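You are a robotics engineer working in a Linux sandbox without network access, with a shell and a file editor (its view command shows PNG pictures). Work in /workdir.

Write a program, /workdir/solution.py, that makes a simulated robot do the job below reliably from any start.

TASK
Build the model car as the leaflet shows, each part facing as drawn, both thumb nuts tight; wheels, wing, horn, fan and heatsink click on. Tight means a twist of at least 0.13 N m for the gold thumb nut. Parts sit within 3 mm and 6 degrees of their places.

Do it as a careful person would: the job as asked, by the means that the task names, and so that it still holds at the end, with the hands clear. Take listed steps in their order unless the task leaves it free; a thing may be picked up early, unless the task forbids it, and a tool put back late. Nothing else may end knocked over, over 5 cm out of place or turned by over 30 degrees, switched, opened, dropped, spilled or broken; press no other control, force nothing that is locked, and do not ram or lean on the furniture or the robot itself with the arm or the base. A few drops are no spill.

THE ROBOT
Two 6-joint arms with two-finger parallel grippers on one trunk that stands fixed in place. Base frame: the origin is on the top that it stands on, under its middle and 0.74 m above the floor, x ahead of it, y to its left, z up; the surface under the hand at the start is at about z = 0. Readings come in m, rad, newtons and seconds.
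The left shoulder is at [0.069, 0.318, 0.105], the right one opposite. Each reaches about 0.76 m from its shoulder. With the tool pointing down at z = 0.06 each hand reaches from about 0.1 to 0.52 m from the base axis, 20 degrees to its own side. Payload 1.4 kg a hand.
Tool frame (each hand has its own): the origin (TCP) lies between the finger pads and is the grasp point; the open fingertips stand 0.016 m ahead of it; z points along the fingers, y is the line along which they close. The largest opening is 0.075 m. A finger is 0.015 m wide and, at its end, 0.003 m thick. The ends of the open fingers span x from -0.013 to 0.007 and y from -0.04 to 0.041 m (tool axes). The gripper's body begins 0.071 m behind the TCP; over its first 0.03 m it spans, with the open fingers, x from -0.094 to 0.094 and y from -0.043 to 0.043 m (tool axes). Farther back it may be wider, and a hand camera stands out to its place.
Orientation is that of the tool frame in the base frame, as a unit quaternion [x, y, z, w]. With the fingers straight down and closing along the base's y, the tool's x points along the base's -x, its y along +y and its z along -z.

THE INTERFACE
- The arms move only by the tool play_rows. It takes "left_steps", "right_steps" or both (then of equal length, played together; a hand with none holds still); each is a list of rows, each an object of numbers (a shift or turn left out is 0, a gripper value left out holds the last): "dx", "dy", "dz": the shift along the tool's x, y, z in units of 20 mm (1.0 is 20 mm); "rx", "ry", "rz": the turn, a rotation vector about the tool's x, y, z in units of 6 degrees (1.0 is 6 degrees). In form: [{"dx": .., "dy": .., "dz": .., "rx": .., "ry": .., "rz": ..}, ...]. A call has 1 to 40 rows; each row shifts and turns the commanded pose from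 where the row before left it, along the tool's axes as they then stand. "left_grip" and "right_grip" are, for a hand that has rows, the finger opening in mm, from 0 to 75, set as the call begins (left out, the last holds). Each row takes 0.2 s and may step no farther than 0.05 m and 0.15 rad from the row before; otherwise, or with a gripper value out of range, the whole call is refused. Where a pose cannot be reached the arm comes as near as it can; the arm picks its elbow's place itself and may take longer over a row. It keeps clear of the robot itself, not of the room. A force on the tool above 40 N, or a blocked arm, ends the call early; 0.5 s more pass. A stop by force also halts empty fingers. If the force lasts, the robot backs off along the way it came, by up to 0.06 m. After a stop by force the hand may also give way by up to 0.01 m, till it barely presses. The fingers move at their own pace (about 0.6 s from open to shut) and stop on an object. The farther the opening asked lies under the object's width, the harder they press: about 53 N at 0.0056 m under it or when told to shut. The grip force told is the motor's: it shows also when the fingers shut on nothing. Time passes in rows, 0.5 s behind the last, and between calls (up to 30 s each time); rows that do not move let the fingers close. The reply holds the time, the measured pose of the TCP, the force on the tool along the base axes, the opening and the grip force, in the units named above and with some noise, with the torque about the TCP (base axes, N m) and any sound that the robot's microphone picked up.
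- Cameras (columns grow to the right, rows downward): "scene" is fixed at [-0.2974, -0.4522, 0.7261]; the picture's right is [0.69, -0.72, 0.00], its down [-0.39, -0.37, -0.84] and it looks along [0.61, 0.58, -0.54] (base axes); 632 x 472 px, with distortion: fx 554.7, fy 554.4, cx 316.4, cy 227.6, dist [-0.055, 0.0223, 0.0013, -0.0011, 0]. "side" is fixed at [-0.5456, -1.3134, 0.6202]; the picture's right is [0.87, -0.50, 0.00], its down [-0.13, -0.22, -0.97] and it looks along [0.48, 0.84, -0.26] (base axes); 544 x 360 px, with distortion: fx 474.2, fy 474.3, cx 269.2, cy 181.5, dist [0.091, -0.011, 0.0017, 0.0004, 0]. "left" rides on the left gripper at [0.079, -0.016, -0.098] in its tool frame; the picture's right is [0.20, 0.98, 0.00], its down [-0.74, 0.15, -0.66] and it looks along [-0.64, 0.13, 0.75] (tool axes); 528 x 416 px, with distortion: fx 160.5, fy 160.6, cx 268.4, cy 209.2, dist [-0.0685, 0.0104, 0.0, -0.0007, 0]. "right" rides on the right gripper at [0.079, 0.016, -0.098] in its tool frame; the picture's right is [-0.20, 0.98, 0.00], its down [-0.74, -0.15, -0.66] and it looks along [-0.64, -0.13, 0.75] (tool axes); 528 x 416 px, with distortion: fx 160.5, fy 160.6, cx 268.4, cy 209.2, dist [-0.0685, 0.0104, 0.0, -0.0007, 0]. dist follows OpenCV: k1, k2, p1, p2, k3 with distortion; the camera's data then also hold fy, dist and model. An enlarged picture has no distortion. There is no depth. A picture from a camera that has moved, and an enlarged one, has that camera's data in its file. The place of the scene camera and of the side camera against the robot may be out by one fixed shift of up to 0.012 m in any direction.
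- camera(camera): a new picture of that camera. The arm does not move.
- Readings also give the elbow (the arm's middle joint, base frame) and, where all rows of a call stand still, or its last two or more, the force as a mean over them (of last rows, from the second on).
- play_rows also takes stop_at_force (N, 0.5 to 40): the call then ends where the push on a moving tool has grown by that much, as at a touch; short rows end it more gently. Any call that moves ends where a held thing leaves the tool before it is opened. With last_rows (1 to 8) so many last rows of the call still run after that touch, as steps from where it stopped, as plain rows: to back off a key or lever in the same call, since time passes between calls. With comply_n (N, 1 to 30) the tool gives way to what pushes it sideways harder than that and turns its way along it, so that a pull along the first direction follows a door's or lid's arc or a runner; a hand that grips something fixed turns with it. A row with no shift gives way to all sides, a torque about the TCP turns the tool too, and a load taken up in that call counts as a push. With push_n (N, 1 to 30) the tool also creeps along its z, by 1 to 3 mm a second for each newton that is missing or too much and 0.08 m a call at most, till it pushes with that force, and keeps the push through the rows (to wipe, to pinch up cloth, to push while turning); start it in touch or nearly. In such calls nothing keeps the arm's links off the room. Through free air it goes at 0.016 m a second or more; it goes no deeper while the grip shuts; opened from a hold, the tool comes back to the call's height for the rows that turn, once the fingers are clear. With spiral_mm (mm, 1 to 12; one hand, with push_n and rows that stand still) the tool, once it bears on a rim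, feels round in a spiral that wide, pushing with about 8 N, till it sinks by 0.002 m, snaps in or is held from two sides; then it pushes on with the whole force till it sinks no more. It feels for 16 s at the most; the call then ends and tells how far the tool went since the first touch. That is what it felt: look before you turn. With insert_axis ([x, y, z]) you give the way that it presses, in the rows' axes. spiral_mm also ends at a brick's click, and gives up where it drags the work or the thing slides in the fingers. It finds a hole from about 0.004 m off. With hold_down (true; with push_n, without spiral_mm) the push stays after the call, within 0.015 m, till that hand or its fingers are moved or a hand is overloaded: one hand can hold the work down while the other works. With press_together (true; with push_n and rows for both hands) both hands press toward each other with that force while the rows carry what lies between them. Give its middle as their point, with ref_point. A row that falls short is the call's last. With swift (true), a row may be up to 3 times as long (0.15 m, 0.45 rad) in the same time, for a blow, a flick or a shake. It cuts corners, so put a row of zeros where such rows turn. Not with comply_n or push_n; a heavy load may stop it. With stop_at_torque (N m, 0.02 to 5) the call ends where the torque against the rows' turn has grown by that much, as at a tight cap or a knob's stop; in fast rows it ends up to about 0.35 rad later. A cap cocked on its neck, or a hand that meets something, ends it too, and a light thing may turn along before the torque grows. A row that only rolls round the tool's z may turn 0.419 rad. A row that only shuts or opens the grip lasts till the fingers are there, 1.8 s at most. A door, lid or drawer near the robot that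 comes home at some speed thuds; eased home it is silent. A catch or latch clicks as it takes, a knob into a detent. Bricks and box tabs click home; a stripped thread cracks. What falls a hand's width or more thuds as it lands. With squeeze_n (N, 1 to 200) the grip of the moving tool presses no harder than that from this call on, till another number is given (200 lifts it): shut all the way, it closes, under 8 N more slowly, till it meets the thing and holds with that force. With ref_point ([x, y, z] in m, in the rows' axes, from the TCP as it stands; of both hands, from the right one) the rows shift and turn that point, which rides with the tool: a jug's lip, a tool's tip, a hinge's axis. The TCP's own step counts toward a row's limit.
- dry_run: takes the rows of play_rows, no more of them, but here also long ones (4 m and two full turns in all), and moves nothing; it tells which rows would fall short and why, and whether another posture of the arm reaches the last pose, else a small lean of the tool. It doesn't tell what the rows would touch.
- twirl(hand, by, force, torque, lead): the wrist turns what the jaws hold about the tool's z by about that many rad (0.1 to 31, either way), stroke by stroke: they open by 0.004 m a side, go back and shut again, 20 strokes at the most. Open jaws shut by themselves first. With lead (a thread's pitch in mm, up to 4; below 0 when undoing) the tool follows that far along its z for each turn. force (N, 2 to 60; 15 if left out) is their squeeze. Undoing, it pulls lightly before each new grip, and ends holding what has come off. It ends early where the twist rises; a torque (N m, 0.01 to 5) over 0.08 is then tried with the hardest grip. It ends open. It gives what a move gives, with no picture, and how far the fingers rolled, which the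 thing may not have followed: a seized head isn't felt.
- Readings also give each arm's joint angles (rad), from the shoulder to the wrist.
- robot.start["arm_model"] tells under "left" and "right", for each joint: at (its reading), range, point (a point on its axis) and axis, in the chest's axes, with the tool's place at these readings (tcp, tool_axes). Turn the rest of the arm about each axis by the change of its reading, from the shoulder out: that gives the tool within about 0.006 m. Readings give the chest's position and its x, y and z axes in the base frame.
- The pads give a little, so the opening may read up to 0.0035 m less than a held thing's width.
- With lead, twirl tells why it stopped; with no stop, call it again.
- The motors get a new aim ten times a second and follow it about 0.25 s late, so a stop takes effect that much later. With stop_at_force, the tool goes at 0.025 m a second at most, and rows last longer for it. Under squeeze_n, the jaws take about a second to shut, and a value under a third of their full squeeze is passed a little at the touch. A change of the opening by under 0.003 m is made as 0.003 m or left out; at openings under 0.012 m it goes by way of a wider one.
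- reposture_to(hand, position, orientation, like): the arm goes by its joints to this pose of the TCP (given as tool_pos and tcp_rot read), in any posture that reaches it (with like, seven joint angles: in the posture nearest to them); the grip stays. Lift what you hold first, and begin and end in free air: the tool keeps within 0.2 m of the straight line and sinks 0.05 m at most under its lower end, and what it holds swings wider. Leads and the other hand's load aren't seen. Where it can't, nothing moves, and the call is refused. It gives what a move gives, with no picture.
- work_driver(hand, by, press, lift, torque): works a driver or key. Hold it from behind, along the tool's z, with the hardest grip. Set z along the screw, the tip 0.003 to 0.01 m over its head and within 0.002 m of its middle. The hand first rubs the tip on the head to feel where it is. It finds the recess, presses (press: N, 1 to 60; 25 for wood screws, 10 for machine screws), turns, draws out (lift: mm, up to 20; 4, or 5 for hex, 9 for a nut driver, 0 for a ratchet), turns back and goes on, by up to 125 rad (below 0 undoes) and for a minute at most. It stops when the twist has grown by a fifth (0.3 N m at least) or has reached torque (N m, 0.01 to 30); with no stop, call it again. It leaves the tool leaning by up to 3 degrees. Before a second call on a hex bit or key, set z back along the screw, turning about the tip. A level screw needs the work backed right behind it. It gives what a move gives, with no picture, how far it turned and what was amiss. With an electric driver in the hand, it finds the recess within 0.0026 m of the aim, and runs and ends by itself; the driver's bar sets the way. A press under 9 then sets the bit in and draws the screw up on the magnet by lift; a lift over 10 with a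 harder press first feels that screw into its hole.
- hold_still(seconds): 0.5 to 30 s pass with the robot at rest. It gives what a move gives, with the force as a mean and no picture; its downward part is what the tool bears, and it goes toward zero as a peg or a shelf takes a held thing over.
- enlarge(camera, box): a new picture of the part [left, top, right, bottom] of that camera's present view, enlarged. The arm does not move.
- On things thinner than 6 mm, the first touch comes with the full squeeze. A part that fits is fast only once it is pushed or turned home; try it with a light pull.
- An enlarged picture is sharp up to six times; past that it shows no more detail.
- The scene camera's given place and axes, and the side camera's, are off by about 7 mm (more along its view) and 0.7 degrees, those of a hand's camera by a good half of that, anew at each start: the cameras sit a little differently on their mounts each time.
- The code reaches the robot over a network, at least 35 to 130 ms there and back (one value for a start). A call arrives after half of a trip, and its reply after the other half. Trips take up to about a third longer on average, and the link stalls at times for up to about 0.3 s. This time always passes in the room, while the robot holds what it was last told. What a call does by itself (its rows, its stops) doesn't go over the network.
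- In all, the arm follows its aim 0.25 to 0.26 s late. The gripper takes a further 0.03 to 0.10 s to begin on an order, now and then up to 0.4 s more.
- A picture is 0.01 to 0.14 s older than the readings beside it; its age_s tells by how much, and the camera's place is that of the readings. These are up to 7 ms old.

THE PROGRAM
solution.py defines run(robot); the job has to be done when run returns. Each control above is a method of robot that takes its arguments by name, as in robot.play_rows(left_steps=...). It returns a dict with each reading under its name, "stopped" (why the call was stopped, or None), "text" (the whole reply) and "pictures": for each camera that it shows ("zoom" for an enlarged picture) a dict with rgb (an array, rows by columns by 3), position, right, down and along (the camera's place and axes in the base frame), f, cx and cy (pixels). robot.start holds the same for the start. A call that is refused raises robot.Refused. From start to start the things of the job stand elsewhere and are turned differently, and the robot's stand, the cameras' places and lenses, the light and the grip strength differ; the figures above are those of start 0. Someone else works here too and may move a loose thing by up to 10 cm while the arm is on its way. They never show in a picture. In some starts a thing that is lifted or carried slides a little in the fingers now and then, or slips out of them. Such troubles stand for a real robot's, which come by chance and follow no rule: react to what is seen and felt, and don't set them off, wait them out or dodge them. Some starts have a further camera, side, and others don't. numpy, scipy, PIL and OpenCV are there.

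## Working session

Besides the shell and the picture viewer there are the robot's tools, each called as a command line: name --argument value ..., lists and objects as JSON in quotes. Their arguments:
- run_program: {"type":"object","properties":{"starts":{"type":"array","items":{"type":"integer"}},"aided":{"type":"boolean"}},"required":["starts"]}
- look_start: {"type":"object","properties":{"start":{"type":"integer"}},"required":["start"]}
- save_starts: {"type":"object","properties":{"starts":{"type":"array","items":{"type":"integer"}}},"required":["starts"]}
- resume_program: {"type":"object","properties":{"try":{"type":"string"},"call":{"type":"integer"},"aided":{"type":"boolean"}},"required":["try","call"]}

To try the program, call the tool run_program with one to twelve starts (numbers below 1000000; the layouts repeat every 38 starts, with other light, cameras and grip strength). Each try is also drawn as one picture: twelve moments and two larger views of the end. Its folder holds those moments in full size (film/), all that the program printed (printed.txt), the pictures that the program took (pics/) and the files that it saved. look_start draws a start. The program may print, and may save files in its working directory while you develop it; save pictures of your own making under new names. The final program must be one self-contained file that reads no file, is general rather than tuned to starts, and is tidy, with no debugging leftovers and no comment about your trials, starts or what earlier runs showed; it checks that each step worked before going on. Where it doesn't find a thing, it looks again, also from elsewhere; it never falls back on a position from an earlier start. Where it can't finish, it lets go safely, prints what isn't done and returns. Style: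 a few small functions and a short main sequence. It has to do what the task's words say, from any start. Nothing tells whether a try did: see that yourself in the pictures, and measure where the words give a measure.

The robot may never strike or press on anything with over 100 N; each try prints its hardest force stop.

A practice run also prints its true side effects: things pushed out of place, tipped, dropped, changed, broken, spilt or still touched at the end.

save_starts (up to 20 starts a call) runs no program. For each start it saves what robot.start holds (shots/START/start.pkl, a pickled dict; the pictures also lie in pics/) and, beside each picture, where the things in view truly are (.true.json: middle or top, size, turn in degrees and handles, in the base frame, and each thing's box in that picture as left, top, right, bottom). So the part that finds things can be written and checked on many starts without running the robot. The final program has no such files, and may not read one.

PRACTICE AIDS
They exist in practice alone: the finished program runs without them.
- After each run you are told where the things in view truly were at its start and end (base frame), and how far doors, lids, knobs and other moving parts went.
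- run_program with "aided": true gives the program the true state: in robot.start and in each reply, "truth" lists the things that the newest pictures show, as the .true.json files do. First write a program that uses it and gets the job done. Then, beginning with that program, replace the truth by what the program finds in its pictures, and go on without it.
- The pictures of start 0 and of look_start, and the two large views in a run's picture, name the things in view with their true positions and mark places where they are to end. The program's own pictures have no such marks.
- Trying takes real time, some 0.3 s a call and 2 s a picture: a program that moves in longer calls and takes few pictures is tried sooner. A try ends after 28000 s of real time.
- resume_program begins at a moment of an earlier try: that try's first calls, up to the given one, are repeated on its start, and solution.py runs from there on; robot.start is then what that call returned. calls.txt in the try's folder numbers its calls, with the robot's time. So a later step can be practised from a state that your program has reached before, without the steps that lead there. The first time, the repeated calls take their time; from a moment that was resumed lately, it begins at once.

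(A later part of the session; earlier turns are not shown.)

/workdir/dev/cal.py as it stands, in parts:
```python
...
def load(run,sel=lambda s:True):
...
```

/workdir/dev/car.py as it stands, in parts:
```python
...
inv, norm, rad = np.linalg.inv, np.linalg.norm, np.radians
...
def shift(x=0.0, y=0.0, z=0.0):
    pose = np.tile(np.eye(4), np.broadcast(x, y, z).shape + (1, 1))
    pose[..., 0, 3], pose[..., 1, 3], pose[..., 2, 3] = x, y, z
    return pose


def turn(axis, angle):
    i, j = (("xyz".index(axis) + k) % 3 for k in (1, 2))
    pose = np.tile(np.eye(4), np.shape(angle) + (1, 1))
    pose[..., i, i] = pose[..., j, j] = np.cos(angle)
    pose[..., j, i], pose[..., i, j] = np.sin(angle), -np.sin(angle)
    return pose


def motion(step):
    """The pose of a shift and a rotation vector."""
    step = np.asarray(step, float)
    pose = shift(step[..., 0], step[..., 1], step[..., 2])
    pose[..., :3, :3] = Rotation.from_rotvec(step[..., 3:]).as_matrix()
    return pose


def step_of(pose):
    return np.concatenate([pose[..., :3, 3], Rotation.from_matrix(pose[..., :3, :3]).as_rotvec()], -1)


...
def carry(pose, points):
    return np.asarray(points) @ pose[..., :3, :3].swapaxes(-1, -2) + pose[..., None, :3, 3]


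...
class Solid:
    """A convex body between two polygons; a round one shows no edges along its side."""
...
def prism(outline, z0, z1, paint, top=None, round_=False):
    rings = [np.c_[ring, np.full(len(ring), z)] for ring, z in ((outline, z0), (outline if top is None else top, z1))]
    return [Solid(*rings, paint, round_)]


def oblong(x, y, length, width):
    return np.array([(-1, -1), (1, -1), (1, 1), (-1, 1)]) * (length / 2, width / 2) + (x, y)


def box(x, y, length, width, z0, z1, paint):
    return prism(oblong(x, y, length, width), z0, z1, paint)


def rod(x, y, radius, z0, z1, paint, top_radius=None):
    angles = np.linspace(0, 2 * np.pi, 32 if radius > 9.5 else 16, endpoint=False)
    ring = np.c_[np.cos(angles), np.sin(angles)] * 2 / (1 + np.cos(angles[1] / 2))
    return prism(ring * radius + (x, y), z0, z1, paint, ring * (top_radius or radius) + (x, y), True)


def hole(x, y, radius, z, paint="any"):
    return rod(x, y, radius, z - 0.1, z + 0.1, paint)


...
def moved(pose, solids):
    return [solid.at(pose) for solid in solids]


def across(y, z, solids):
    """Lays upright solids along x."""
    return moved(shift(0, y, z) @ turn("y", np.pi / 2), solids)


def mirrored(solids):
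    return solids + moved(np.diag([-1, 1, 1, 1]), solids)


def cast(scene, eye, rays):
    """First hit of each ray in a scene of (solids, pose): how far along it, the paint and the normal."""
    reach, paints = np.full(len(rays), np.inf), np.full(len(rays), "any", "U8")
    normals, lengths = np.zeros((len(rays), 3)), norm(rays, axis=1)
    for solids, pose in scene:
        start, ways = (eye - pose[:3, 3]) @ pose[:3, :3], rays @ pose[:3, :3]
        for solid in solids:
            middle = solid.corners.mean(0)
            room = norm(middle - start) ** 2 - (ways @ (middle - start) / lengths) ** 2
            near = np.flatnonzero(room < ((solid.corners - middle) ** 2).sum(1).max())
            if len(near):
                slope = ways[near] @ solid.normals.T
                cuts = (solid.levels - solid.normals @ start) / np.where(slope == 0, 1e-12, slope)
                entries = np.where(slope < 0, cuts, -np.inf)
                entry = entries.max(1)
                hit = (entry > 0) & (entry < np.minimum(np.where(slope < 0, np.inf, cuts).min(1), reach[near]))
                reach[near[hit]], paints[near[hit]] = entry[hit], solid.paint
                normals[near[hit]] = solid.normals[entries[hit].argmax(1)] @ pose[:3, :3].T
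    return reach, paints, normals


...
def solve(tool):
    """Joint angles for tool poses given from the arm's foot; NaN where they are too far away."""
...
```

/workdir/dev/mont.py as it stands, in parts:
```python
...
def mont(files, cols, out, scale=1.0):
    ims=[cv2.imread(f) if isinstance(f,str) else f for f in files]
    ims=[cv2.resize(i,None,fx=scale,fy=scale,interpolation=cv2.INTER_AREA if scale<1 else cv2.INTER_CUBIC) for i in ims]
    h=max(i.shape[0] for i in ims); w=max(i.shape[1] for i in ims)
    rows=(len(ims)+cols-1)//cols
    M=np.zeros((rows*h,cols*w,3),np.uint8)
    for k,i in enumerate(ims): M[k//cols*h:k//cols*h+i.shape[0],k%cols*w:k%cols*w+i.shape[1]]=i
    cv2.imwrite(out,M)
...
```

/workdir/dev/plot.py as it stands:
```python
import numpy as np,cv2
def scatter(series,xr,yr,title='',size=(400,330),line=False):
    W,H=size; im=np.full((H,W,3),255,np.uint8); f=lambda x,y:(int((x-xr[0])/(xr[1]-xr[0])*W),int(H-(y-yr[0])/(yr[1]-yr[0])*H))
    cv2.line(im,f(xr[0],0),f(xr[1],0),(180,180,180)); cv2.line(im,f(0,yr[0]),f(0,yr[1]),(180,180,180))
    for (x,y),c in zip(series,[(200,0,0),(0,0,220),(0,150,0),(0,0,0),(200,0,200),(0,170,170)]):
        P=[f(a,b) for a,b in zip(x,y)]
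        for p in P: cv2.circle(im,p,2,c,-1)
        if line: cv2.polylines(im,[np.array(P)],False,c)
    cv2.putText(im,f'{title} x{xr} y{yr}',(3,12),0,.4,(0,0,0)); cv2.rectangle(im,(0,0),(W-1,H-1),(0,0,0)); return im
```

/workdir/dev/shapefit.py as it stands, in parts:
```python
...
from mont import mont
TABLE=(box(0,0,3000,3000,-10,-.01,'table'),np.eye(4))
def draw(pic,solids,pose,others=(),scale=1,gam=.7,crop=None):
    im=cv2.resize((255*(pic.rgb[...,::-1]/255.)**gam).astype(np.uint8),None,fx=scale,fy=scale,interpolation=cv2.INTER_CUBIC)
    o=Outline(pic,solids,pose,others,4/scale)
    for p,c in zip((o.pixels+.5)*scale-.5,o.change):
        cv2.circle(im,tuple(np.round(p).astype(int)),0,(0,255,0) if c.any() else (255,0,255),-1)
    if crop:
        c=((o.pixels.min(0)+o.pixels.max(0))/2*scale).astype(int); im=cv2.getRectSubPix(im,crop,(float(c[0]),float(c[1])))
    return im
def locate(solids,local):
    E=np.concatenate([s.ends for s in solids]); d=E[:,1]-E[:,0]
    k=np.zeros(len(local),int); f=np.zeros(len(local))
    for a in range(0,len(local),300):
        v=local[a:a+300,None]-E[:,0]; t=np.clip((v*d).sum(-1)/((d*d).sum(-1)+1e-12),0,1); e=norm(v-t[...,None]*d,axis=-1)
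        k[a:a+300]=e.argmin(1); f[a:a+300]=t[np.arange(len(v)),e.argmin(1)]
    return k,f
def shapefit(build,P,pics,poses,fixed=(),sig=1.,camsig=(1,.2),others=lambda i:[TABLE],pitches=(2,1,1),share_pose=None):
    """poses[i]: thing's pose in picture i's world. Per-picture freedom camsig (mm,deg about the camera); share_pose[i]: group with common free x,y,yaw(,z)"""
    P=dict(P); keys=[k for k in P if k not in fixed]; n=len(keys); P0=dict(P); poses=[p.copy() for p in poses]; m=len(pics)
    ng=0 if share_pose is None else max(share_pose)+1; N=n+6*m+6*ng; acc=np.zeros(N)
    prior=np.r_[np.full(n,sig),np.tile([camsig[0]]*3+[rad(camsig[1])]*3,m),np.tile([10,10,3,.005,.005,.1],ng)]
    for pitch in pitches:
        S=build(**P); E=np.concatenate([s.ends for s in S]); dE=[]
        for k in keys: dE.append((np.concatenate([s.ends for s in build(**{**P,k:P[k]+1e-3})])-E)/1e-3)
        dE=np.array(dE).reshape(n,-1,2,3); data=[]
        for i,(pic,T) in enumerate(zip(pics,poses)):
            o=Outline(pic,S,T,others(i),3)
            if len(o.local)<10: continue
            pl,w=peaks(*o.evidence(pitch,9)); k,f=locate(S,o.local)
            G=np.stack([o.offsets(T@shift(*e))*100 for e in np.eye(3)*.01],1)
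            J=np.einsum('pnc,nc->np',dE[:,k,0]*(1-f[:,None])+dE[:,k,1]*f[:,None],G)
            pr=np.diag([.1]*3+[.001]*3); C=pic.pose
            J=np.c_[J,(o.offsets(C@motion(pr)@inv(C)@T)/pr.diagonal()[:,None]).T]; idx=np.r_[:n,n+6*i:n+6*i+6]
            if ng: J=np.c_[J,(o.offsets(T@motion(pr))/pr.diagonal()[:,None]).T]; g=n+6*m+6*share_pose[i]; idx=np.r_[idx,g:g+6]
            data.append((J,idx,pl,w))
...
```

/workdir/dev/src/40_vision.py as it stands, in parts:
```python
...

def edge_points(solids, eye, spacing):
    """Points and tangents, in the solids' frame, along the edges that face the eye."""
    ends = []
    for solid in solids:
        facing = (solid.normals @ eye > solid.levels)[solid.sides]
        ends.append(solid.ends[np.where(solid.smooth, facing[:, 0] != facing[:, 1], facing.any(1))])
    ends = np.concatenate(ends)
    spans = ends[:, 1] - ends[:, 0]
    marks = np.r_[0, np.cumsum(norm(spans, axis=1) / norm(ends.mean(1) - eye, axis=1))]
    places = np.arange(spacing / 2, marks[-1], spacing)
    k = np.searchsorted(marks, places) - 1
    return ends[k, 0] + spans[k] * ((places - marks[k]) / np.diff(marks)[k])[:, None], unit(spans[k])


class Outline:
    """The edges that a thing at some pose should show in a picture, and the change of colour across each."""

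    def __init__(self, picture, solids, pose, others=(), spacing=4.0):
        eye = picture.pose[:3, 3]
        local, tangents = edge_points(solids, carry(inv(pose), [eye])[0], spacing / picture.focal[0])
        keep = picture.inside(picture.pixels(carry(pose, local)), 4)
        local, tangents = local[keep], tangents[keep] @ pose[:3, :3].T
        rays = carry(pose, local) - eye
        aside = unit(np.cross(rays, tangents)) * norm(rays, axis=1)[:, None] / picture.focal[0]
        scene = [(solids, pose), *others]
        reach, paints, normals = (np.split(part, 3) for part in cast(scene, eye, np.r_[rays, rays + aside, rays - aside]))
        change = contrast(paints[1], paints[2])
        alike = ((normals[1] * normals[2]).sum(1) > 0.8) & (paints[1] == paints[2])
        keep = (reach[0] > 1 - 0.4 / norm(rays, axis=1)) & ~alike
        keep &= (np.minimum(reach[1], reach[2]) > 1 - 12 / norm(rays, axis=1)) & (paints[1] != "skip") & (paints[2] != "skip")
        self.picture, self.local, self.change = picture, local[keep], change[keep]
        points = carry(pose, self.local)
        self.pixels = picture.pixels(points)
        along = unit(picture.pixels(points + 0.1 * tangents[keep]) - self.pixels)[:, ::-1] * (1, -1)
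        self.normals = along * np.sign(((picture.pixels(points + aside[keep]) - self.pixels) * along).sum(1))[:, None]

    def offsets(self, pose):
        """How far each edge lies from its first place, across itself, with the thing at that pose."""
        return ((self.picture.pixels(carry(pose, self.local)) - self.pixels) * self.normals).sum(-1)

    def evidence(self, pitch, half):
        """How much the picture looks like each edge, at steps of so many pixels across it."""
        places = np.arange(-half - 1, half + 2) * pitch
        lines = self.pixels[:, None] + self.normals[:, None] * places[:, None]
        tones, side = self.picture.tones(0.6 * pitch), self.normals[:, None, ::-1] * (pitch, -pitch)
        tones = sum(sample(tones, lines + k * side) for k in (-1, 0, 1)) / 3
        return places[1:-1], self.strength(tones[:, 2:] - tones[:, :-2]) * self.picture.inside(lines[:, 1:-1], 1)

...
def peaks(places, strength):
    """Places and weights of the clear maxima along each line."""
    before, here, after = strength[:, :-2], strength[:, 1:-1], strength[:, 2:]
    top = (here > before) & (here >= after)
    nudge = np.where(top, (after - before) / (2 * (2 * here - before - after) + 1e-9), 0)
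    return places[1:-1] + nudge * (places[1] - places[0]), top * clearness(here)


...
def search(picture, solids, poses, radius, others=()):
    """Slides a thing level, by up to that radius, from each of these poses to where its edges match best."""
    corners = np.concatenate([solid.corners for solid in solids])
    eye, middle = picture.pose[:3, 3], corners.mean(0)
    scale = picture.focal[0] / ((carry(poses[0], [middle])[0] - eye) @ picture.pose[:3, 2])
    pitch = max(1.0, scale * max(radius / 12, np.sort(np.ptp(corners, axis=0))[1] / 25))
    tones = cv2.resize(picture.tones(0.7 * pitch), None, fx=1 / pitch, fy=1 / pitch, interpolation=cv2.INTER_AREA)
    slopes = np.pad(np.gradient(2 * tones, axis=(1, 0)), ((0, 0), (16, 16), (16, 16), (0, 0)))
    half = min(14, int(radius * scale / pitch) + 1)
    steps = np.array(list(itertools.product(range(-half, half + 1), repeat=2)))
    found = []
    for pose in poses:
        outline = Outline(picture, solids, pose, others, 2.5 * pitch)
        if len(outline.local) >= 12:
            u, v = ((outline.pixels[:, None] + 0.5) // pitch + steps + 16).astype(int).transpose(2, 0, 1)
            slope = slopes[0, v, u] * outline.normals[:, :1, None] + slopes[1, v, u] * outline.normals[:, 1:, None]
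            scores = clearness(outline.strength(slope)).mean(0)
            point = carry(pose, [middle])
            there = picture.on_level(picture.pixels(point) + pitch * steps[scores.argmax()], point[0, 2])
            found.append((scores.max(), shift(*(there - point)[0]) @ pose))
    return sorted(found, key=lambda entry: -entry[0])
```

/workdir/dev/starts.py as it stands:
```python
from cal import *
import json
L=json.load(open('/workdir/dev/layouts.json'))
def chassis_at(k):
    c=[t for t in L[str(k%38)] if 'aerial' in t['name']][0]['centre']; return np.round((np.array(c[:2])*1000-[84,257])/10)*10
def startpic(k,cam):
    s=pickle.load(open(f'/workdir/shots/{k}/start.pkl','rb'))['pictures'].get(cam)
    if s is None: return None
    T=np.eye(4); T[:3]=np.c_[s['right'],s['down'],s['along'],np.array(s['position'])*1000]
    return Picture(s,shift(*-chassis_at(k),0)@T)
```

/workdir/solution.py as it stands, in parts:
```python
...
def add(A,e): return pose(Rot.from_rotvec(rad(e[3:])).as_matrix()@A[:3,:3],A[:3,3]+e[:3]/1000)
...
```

```bash
cd /workdir
cat > dev/src/30_models.py <<'E'
# ---------------------------------------------------------------- the kit and the bench
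# The world frame lies on the bench under the middle of the chassis: x away from the robot, y to the car's front.

PAINTS = dict(any=(np.nan,) * 3, skip=(np.nan,) * 3, table=(170, 170, 170), deck=(62, 62, 66), black=(45, 45, 48),
              rim=(135, 137, 145), blue=(25, 90, 165), steel=(np.nan,) * 3, wood=(160, 120, 70), white=(185, 182, 172),
              red=(165, 35, 42), yellow=(205, 165, 40), green=(50, 130, 70), orange=(205, 100, 48), gold=(165, 125, 45),
              purple=(110, 45, 150), lime=(160, 185, 45), foam=(70, 70, 76))
DECK, FRONT, REAR, AXLE = 33.0, 112.0, -155.0, 54.0
HERE = np.eye(4)


def chassis():
    half = [(40, -198), (57.5, -92), (57.5, 91.5), (42, 182)]
    solids = prism(np.r_[half, np.array(half[::-1]) * (-1, 1)], DECK - 2.5, DECK, "deck")
    for bay in (-28, -7, 47, 95), (31, -42, 35, 41), (31, 14, 27, 37), (31, 68, 21, 41), (2, -126, 41, 31):
        solids += rim(*bay, np.add([(0, 0), (0, 4.3), (3.1, 7), (3.1, 0)], (0, DECK)), "rim")
    for y in 52, -66:
        solids += rod(-28, y, 4.8, DECK, DECK + 23.8, "blue") + rod(-28, y, 2.5, DECK + 23.8, DECK + 38.6, "steel")
    solids += rod(46, -82, 5.7, DECK, DECK + 16.1, "black") + hole(46, -82, 2.75, DECK + 16.1)
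    solids += mirrored(rod(30, 160, 6.9, DECK, DECK + 14, "black") + hole(30, 160, 3.75, DECK + 14))
    solids += mirrored(rod(25, -188, 5.3, DECK, DECK + 62.6, "black") + rod(25, -188, 2.9, DECK + 62.6, DECK + 70.7, "black"))
    for y in FRONT, REAR:
        solids += mirrored(box(50, y, 6, 15, DECK, DECK + 28, "blue") + across(
            y, AXLE, rod(0, 0, 5.85, 53, 64, "blue") + rod(0, 0, 7.25, 64, 69.7, "steel") + rod(0, 0, 3, 69.7, 85, "steel")))
    solids += across(REAR, AXLE, rod(0, 0, 21.5, -39, -33, "white") + rod(0, 0, 3.4, -47, 47, "steel"))
    solids += box(0, FRONT, 94, 11.5, DECK + 10, DECK + 13.4, "black") + box(0, -0.5, 131.3, 174.5, 0, DECK - 3.5, "wood")
    return solids + mirrored(box(62, 70, 8, 30, DECK - 3.5, DECK + 3, "skip") + box(62, -70, 8, 30, DECK - 3.5, DECK + 3, "skip"))


def racks():
    solids = box(85, 310, 60, 150, 0, 4, "wood") + box(90, -326, 150, 135, 0, 4, "wood") + box(-145, 0, 28, 120, 0, 2, "wood")
    solids += [solid for y in (260, 310, 360) for solid in rod(85, y, 8, 4, 20.5, "wood")]
    return solids + box(-145, 35, 27, 8, 2, 10, "white") + box(-145, -35, 27, 8, 2, 10, "white")


def surroundings():
    """Room that the hands keep out of: the leaflet, the walls, the corner with the mug, and the neighbouring job."""
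    leaflet = along_x([(-210, 0), (205, 0), (205, 1), (-210, 1)], 156, 353, "skip")[0].corners
    ridge = leaflet + (0, 0, 267) + np.where(leaflet[:, :1] < 200, (131, 0, 0), 0)
    return ([Solid(leaflet[[0, 1, 5, 4]], ridge[[0, 1, 5, 4]], "skip")] + box(403, 0, 100, 2400, 0, 900, "skip")
            + box(0, 560, 1400, 100, 0, 900, "skip") + rod(265, 420, 42, 0, 102, "skip") + box(265, 365, 40, 45, 10, 92, "skip")
            + rod(292, -422, 36, 0, 205, "skip") + box(-20, -600, 200, 160, 0, 12, "skip")
            + box(-10, -850, 230, 380, 0, 90, "skip") + box(240, -850, 240, 440, 0, 330, "skip"))


TABLE, CHASSIS = Body(box(-50, -300, 820, 1640, -30, -0.01, "table")), Body(chassis())
RACKS, ROOM = Body(racks()), Body(surroundings())


class Part:
    """A part of the kit. Its own frame lies in its underside; it goes home along that frame's -z.

    seat: its pose on the car. folds: in how many turns about z it looks the same. grips: (point, closing axis, width).
    entry: how far from its seat it first meets the car. push: the force that takes it home.
    tints: the colours that give it away. slot: its pose in a rack, if it has one."""

    def __init__(self, name, solids, seat, folds, grips, entry, push, tints, slot=None):
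        self.name, self.body, self.seat, self.entry, self.push = name, Body(solids), seat, entry, push
        self.tints, self.slot, self.folds = tints.split(), slot, turn("z", np.arange(folds) * 2 * np.pi / folds)
        self.pose, self.fitted = None, False
        grasps = []
        for (point, axis, width), flip, pitch, depth in itertools.product(grips, (0, np.pi), rad(np.arange(0, 360, 12)), (6, 10, 13)):
            frame = dict(x=turn("z", np.pi / 2), y=HERE, z=turn("x", np.pi / 2))[axis] @ turn("y", pitch) @ turn("z", flip)
            if flip == 0 or folds % 2 or any(point[:2]):
                grasps.append((shift(*point) @ frame @ shift(3 - 0.4 * depth, 0, -depth), width, depth))
        self.grasps, self.widths, self.depths = (np.array(column) for column in zip(*grasps))

    @property
    def middle(self):
        return carry(self.pose, [self.body.middle])[0]


def heatsink():
    def arch(y):
        return np.sqrt(19.6 ** 2 - y ** 2) - 11.4

    fins = [solid for y in np.arange(-3.5, 4) * 3.66 for solid in box(0, y, 30, 1.6, arch(y) - 1, 17, "blue")]
    ys = np.linspace(-14.8, 14.8, 5)
    return fins + [solid for a, b in zip(ys, ys[1:]) for solid in along_x(
        [(a, arch(a) - 1.5), (b, arch(b) - 1.5), (b, arch(b)), (a, arch(a))], -15, 15, "blue")]


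def kit():
    """The parts in the leaflet's order."""
    servo = box(0, 0, 20, 40, 0, 8.5, "black") + box(0, 0, 20, 40, 8.5, 20, "red") + box(0, 0, 20, 40, 20, 28, "black")
    servo += rod(0, 10, 3, 28, 34, "gold")
    controller = box(0, 0, 34, 40, 0, 20, "green") + rim(0, 0, 29, 29, [(0, 20), (0, 22), (2.4, 24), (2.4, 20)], "green")
    motor = box(0, 0, 40, 30, 0, 14, "black") + across(0, 26, rod(0, 0, 18, -25, 25, "steel") + rod(0, 0, 16, 25, 27.5, "black")
                                                       + rod(0, 0, 1.5, -34, -25, "steel") + rod(0, 0, 8, -41, -34, "gold"))
    battery = box(0, 0, 46, 94, 0, 24, "orange") + box(0, 0, 37, 86.5, 24, 24.1, "black")
    corner = np.array([(14, 12), (12, 14), (-12, 14), (-14, 12)])
    fan = prism(np.r_[corner, -corner], 0, 12, "black") + hole(0, 0, 12.35, 12)
    horn = rod(0, 0, 8, 0, 11, "purple") + hole(0, 0, 3.4, 11)
    horn += prism(np.array([(-24, -2.4), (-6, -4.4), (-6, 4.4), (-24, 2.4)]), 7.8, 11, "purple")
    side = np.array([(62, -18.5), (62, 6), (41, 17.3), (21, 23.3)])
    bumper = prism(np.r_[side, [(0, 25.2)], side[::-1] * (-1, 1)], 0, 15, "foam") + mirrored(hole(30, 0, 7.5, 15))
    end = 8.5 * np.c_[np.cos(np.linspace(0, np.pi, 7)), np.sin(np.linspace(0, np.pi, 7))] + (0, 60.5)
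    strap = prism(np.r_[end, -end], 0, 4, "red") + hole(0, 59, 2.9, 4) + hole(0, -59, 2.9, 4)
    nut = rod(0, 0, 6.5, 0, 4.7, "gold") + rod(0, 0, 11, 4.7, 14, "gold") + hole(0, 0, 3, 14)
    wing = box(0, 0, 140, 44, 0, 3, "lime") + along_x([(-22, 3), (-19.5, 3), (-22.5, 16), (-25, 16)], -70, 70, "lime")
    wing += mirrored(along_x([(-26, 0), (23, 0), (23, 9), (-4, 22), (-26, 22)], 70, 72.5, "lime") + hole(25, 0, 3.2, 3))
    aerial = rod(0, 0, 2.2, 0, 105.5, "orange") + rod(0, 0, 3, 105.5, 112, "black")
    post = rod(0, 0, 3.45, 0, 70, "blue") + rod(0, 0, 6.45, 47, 49.7, "blue")
    wheel = rod(0, 0, 28.3, 0, 25, "black") + hole(0, 0, 22.6, 0, "white") + hole(0, 0, 22.6, 25, "white")
    parts = [
        Part("servo", servo, shift(31, 68, DECK), 1, [((0, 0, 19), "x", 20), ((0, 0, 19), "y", 40)], 7, 5, "dark red"),
        Part("receiver", box(0, 0, 26, 36, 0, 17, "yellow"), shift(31, 14, DECK), 2,
             [((0, 0, 12.5), "x", 26), ((0, 0, 12.5), "y", 36)], 7, 5, "yellow"),
        Part("speed controller", controller, shift(31, -42, DECK), 2, [((0, 0, 15), "x", 34), ((0, 0, 15), "y", 40)], 7, 5, "green"),
        Part("motor", motor, shift(2, -126, DECK), 1, [((0, 0, 26), "y", 36), ((0, 0, 32), "x", 52.5)], 7, 5, "yellow dark"),
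        Part("battery", battery, shift(-28, -7, DECK), 2, [((0, y, 15), "x", 46) for y in (0, 14, 30)], 7, 5, "orange"),
        Part("fan", fan, shift(31, -42, DECK + 20), 4, [((0, 0, 8.5), "x", 28)], 4, 15, "dark orange"),
        Part("horn", horn, shift(31, 78, DECK + 28), 1, [((0, 0, 6), "y", 16)], 6, 15, "purple"),
        Part("heatsink", heatsink(), shift(2, -126, DECK + 37.3), 2, [((0, 0, 11), "x", 30), ((0, 0, 10), "y", 27.2)], 7, 15, "blue"),
        Part("bumper", bumper, shift(0, 160, DECK), 1, [((0, 0, 8), "y", 43.7)], 14, 5, "dark"),
        Part("strap", strap, shift(-28, -7, DECK + 24), 2, [((0, 0, 3), "x", 17)], 15, 3, "red", shift(-145, 0, 10))]
    parts += [Part("thumb nut", nut, shift(-28, y, DECK + 28), 24, [((0, 0, 9.5), "y", 22)], 11, 5, "yellow") for y in (52, -66)]
    parts += [Part("wing", wing, shift(0, -188, DECK + 62.6), 1, [((0, -0.5, 4), "y", 45)], 8, 15, "lime"),
              Part("aerial", aerial, shift(46, -82, DECK + 2), 24, [((0, 0, z), "y", 4.4) for z in (50, 70, 90)], 15, 5, "orange",
                   shift(85, 260, 5))]
    parts += [Part("body post", post, shift(x, 160, DECK + 2), 24, [((0, 0, z), "y", 6.9) for z in (35, 60)], 13, 5, "blue",
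                   shift(85, y, 5)) for x, y in ((30, 310), (-30, 360))]
    for out, x in (-1, 50), (1, 130):
        facing = turn("y", out * np.pi / 2)
        parts += [Part("wheel", wheel, shift(out * 69.7, y, AXLE) @ facing, 24, [((0, 0, 12.5), "y", 58)], 16, 20, "dark",
                       shift(x - out * 12.5, slot, 34) @ facing) for y, slot in ((FRONT, -291), (REAR, -360))]
    return parts


E
python3 - <<'E'
s=open('/workdir/dev/src/10_geometry.py').read()
a=s.index('def cast(')
s=s[:a]+'''class Body:
    """Solids that move as one."""

    def __init__(self, solids):
        self.solids, self.corners = solids, np.concatenate([solid.corners for solid in solids])
        self.lows, self.highs = (np.array([end(solid.corners, 0) for solid in solids]) for end in (np.min, np.max))
        self.low, self.high = self.lows.min(0), self.highs.max(0)
        self.middle, self.radius = (self.low + self.high) / 2, norm(self.high - self.low) / 2

    def skin(self, spacing):
        """Points along all edges, about that far apart."""
        ends = np.concatenate([solid.ends for solid in self.solids])
        points = np.concatenate([np.linspace(a, b, 2 + int(norm(b - a) / spacing)) for a, b in ends])
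        points = points[np.argsort(-norm(points - self.middle, axis=1), kind="stable")]
        return points[np.unique(np.round(points / spacing), axis=0, return_index=True)[1]]


def cast(scene, eye, rays):
    """First hit of each ray in a scene of (body, pose): how far along it, the paint and the normal."""
    reach, paints = np.full(len(rays), np.inf), np.full(len(rays), "any", "U8")
    normals, lengths = np.zeros((len(rays), 3)), norm(rays, axis=1)
    for body, pose in scene:
        start, ways = (eye - pose[:3, 3]) @ pose[:3, :3], rays @ pose[:3, :3]
        middles, sizes = (body.lows + body.highs) / 2 - start, ((body.highs - body.lows) ** 2).sum(1) / 4
        passing = np.maximum(middles @ ways.T / lengths, 0) ** 2 >= ((middles ** 2).sum(1) - sizes)[:, None]
        for k in np.flatnonzero(passing.any(1)):
            solid, near = body.solids[k], np.flatnonzero(passing[k])
            slope = ways[near] @ solid.normals.T
            cuts = (solid.levels - solid.normals @ start) / np.where(slope == 0, 1e-12, slope)
            entries = np.where(slope < 0, cuts, -np.inf)
            entry = entries.max(1)
            hit = (entry > 0) & (entry < np.minimum(np.where(slope < 0, np.inf, cuts).min(1), reach[near]))
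            reach[near[hit]], paints[near[hit]] = entry[hit], solid.paint
            normals[near[hit]] = solid.normals[entries[hit].argmax(1)] @ pose[:3, :3].T
    return reach, paints, normals


def clearance(scene, centres, radii, enough=20.0):
    """How far each ball stays from everything in a scene, up to what is enough."""
    points, radii = centres.reshape(-1, 3), np.broadcast_to(radii, centres.shape[:-1]).ravel()
    room = np.full(len(points), enough)
    for body, pose in scene:
        local = (points - pose[:3, 3]) @ pose[:3, :3]
        near = np.flatnonzero(outside(local, body.low, body.high) < room + radii)
        local = local[near]
        for solid, low, high in zip(body.solids, body.lows, body.highs) if len(near) else ():
            bound = outside(local, low, high) - radii[near]
            close = np.flatnonzero(bound < room[near])
            if len(close):
                beyond = (local[close] @ solid.normals.T - solid.levels).max(1) - radii[near[close]]
                room[near[close]] = np.minimum(room[near[close]], np.where(beyond < -radii[near[close]], beyond, np.maximum(beyond, bound[close])))
    return room.reshape(centres.shape[:-1])


def outside(points, low, high):
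    excess = points - np.clip(points, low, high)
    return np.sqrt(np.einsum("ij,ij->i", excess, excess))


'''
s=s.replace('''def oblong(''','''def along_x(outline, x0, x1, paint):
    return [Solid(*(np.c_[np.full(len(outline), x), outline] for x in (x0, x1)), paint)]


def oblong(''')
open('/workdir/dev/src/10_geometry.py','w').write(s)
s=open('/workdir/dev/src/40_vision.py').read()
s=s.replace('def edge_points(solids, eye','def edge_points(body, eye').replace("in the solids' frame","in the body's frame").replace('for solid in solids:\n        facing','for solid in body.solids:\n        facing')
s=s.replace('picture, solids,','picture, body,').replace('edge_points(solids,','edge_points(body,').replace('[(solids, pose), *others]','[(body, pose), *others]')
s=s.replace('''    corners = np.concatenate([solid.corners for solid in solids])
    eye, middle = picture.pose[:3, 3], corners.mean(0)''','''    eye, middle = picture.pose[:3, 3], body.middle''').replace('np.sort(np.ptp(corners, axis=0))[1]','np.median(body.high - body.low)')
open('/workdir/dev/src/40_vision.py','w').write(s)
s=open('/workdir/dev/shapefit.py').read()
s=s.replace("TABLE=(box(0,0,3000,3000,-10,-.01,'table'),np.eye(4))","B=lambda s:s if isinstance(s,Body) else Body(s)\nTAB=(TABLE,np.eye(4))").replace("o=Outline(pic,solids,pose","o=Outline(pic,B(solids),pose").replace("o=Outline(pic,S,T","o=Outline(pic,B(S),T").replace("lambda i:[TABLE]","lambda i:[TAB]")
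open('/workdir/dev/shapefit.py','w').write(s)
E
cat > dev/build.py <<'E'
import glob,sys
s=''.join(open(f).read() for f in sorted(glob.glob('/workdir/dev/src/*.py'))).rstrip()+'\n'
open('/workdir/dev/car.py','w').write(s)
if '--final' in sys.argv: open('/workdir/solution.py','w').write(''.join(l for l in s.splitlines(True) if '#DEV' not in l))
E
python3 dev/build.py; export OMP_NUM_THREADS=1 OPENBLAS_NUM_THREADS=1
cat > dev/t5.py <<'E'
from cal import *
import time
t=time.time(); K=kit(); print(time.time()-t,[(p.name,len(p.grasps),len(p.body.skin(8))) for p in K])
def finger(t0=3,t1=7,t2=24,tip=16,x0=7,x1=0,z1=0,x2=-13,gap=0):
    pass
A=load('009_start11'); C=load('009_start0')
# camera in the tool frame from the calibration
M=np.eye(4); M[:3]=[[.2,-.739,-.643,78.6],[.9795,.152,.131,-16.1],[0,-.656,.754,-98.7]]
ims=[]
for P,c in ((A,[-1.52,1.44,1.89,-.2,.12,-1.2]),(C,[-.16,-1.19,2.42,.03,.08,.14])):
    for i in (55,57,59):
        p=P[i]; p.pose=M@motion(c/U); h=p.raw['reading']['left_width']*500
        o=np.array([(7,16),(0,16),(-13,0),(-70,-50),(-70,-62),(7,-62)]); th=3+(16-o[:,1])*.28
        S=[Solid(np.c_[o[:,0],0*th+s*h,o[:,1]],np.c_[o[:,0],s*(h+th),o[:,1]],'black') for s in (1,-1)]
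        ims.append(draw(p,S,np.eye(4),[],1.2,.55))
mont(ims,3,'pics/m.png')
E
python3 dev/t5.py
```

```text
0.28507208824157715 [('servo', 360, 53), ('receiver', 180, 36), ('speed controller', 180, 52), ('motor', 360, 147), ('battery', 450, 108), ('fan', 90, 48), ('horn', 180, 19), ('heatsink', 180, 58), ('bumper', 180, 97), ('strap', 90, 44), ('thumb nut', 90, 25), ('thumb nut', 90, 25), ('wing', 180, 106), ('aerial', 270, 15), ('body post', 180, 18), ('body post', 180, 18), ('wheel', 90, 112), ('wheel', 90, 112), ('wheel', 90, 112), ('wheel', 90, 112)]
```

View /workdir/pics/m.png

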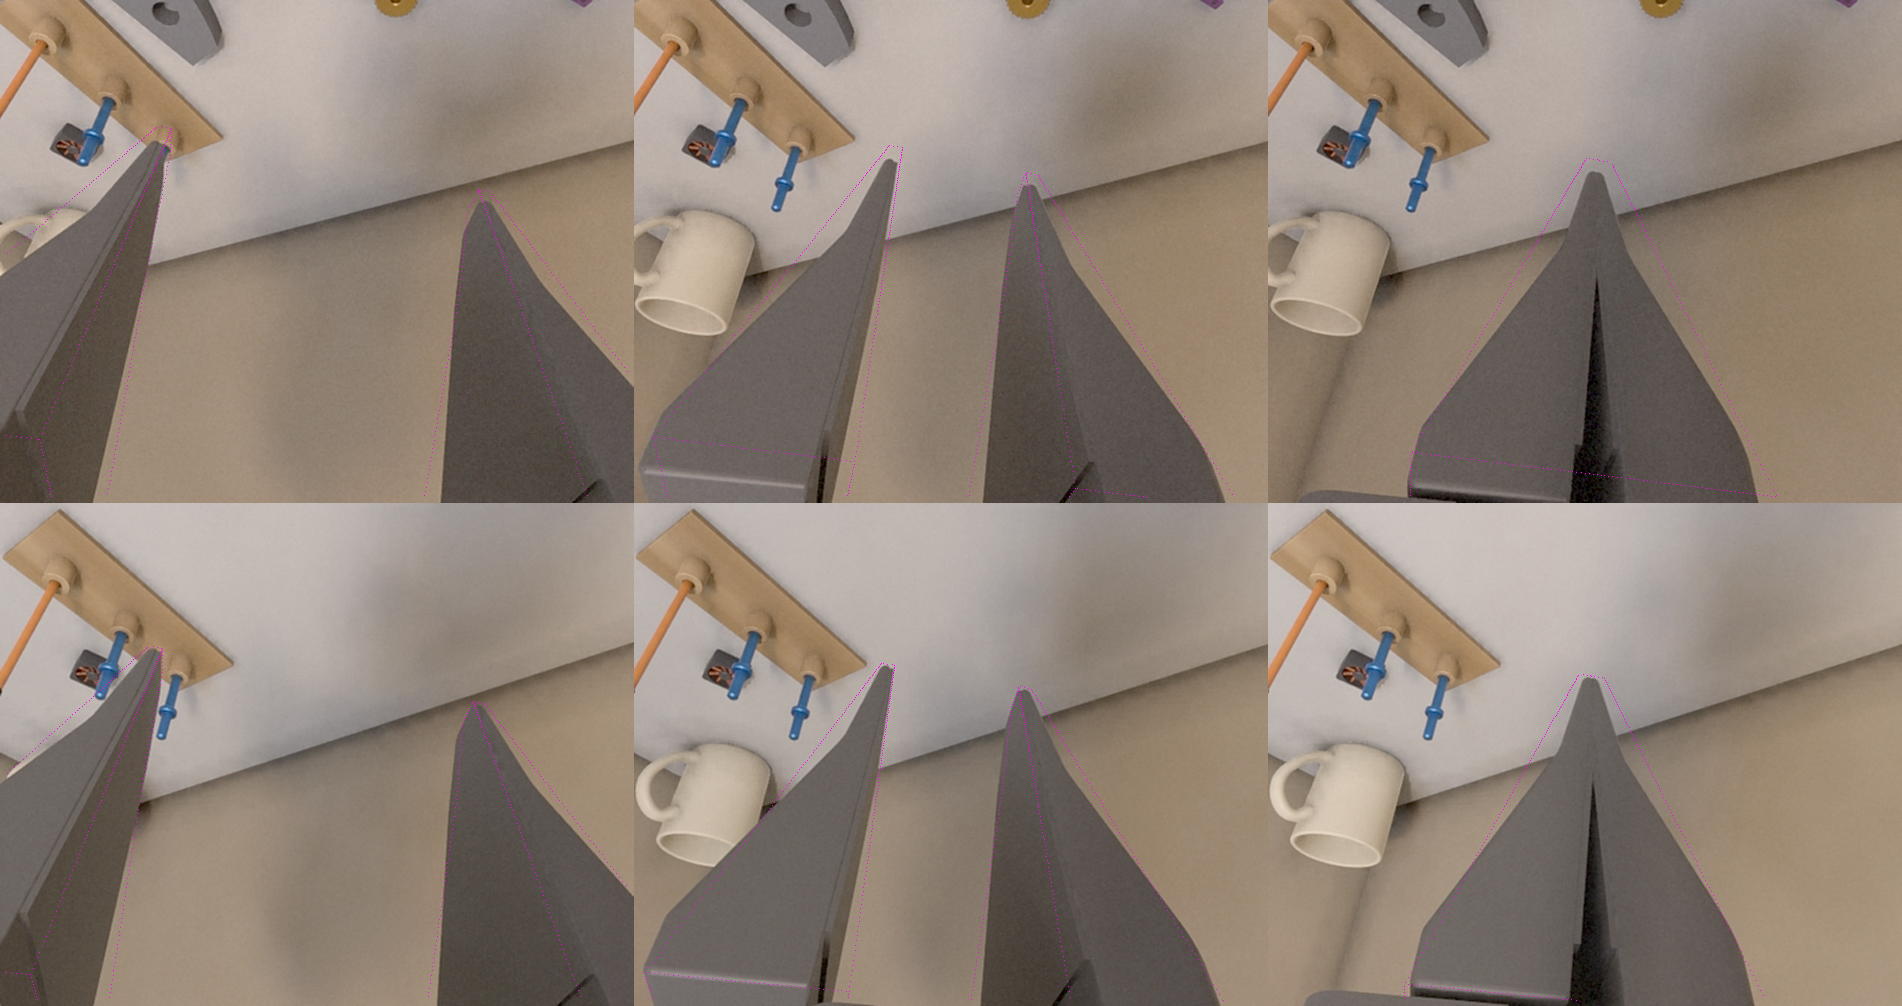

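```bash
cd /workdir; export OMP_NUM_THREADS=1 OPENBLAS_NUM_THREADS=1
cat > dev/fit_finger.py <<'E'
from cal import *
M=np.eye(4); M[:3]=[[.2,-.739,-.643,78.6],[.9795,.152,.131,-16.1],[0,-.656,.754,-98.7]]; M[:3,:3]=Rotation.from_matrix(M[:3,:3]).as_matrix()
def finger(zt=16,r0=6,l0=0,i0=0,t0=1.8,z1=-6,r1=7,l1=-18,i1=.3,t1=5,z2=-52,r2=7,l2=-72,i2=2,t2=23,z3=-62,t3=23):
    ring=lambda z,l,r,i,t:np.array([(l,i,z),(r,i,z),(r,t,z),(l,t,z)])
    R=[ring(zt,l0,r0,i0,t0),ring(z1,l1,r1,i1,t1),ring(z2,l2,r2,i2,t2),ring(z3,l2,r2,i2,t3)]
    return [Solid(a,b,'black') for a,b in zip(R,R[1:])][:2]
A=load('009_start11')[55:60]; C=load('009_start0')[55:60]
pics=[];poses=[];grp=[];oth=[]
import copy,inspect
P={k:v.default for k,v in inspect.signature(finger).parameters.items()}
MIR=np.diag([1,-1,1,1.])
def build(**k): return finger(**k)
for g,(PP,c) in enumerate(((A,[-1.52,1.44,1.89,-.2,.12,-1.2]),(C,[-.16,-1.19,2.42,.03,.08,.14]))):
    for p in PP:
        p.pose=M@motion(c/U); p.h=p.raw['reading']['left_width']*500; print(p.h*2,end=' ')
# joint fit: shape + one camera pose per start
from scipy.optimize import least_squares
def both(P,h): s=finger(**P); return moved(shift(0,h),s)+moved(shift(0,-h)@MIR,s)
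T=[shift(0,0,-1.5),np.eye(4)]; keys=[k for k in P if k not in ('zt','r1','z3','t3','l0')]
for pitch in (3,2,1.5,1,1):
    n=len(keys); data=[]
    for g,PP in enumerate((A,C)):
        for p in PP:
            S=both(P,p.h); E=np.concatenate([s.ends for s in S]); dE=np.array([(np.concatenate([s.ends for s in both({**P,k:P[k]+1e-3},p.h)])-E)/1e-3 for k in keys])
            o=Outline(p,Body(S),T[g],[(Body(box(0,0,3000,3000,300,310,'table')),np.eye(4))],3); keep=o.change.any(1)
            pl,w=peaks(*o.evidence(pitch,9)); k,f=locate(S,o.local); G=np.stack([o.offsets(T[g]@shift(*e))*100 for e in np.eye(3)*.01],1)
            J=np.zeros((len(k),n+12)); J[:,:n]=np.einsum('pnc,nc->np',dE[:,k,0]*(1-f[:,None])+dE[:,k,1]*f[:,None],G); pr=np.diag([.1]*3+[.001]*3)
            J[:,n+6*g:n+6*g+6]=(o.offsets(T[g]@motion(pr))/pr.diagonal()[:,None]).T; data.append((J[keep],pl[keep],w[keep]))
    prior=np.r_[[1.]*n,[2,2,2,.001,.001,.01]*2]; x=np.zeros(n+12)
    for width in pitch*np.array([4,3,3,2,2,1.5,1.5,1,1,.8,.8]):
        H=np.diag(prior**-2.); gr=-x*prior**-2.; sh=[]
        for J,pl,w in data:
            ms=pl-(J@x)[:,None]; v=w*np.exp(-.5*(ms/width)**2); v/=v.sum(1,keepdims=True)+.15
            H+=J.T@(J*v.sum(1,keepdims=True))/(4*pitch**2); gr+=J.T@(v*ms).sum(1)/(4*pitch**2); sh.append((w*(np.abs(ms)<1.2)).max(1).mean())
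        x+=np.linalg.solve(H,gr)
    for k,d in zip(keys,x): P[k]+=d
    T=[T[g]@motion(x[n+6*g:n+6*g+6]) for g in (0,1)]
print({k:round(float(v),2) for k,v in P.items()},np.round(sh,2),[(step_of(t)*U).round(2) for t in T])
mont([draw(PP[i],both(P,PP[i].h),T[g],[],1.2,.55) for g,PP in enumerate((A,C)) for i in (0,2,4)][:3],3,'pics/m.png')
E
python3 dev/fit_finger.py
```

```text
74.89999999999999 49.9 30.099999999999998 9.9 0.0 75.0 50.0 30.0 10.0 0.0 {'zt': 16.0, 'r0': 8.02, 'l0': 0.0, 'i0': -0.23, 't0': 2.9, 'z1': -7.18, 'r1': 7.0, 'l1': -23.46, 'i1': 0.32, 't1': 7.14, 'z2': -55.62, 'r2': 8.84, 'l2': -67.83, 'i2': 3.88, 't2': 25.34, 'z3': -62.0, 't3': 23.0} [0.82 0.86 0.77 0.78 0.06 0.78 0.82 0.77 0.75 0.07] [array([-1.88, -0.48, -4.48,  0.17,  0.02, -0.84]), array([-1.43, -0.15, -0.75,  0.07, -0.01,  0.18])]
```

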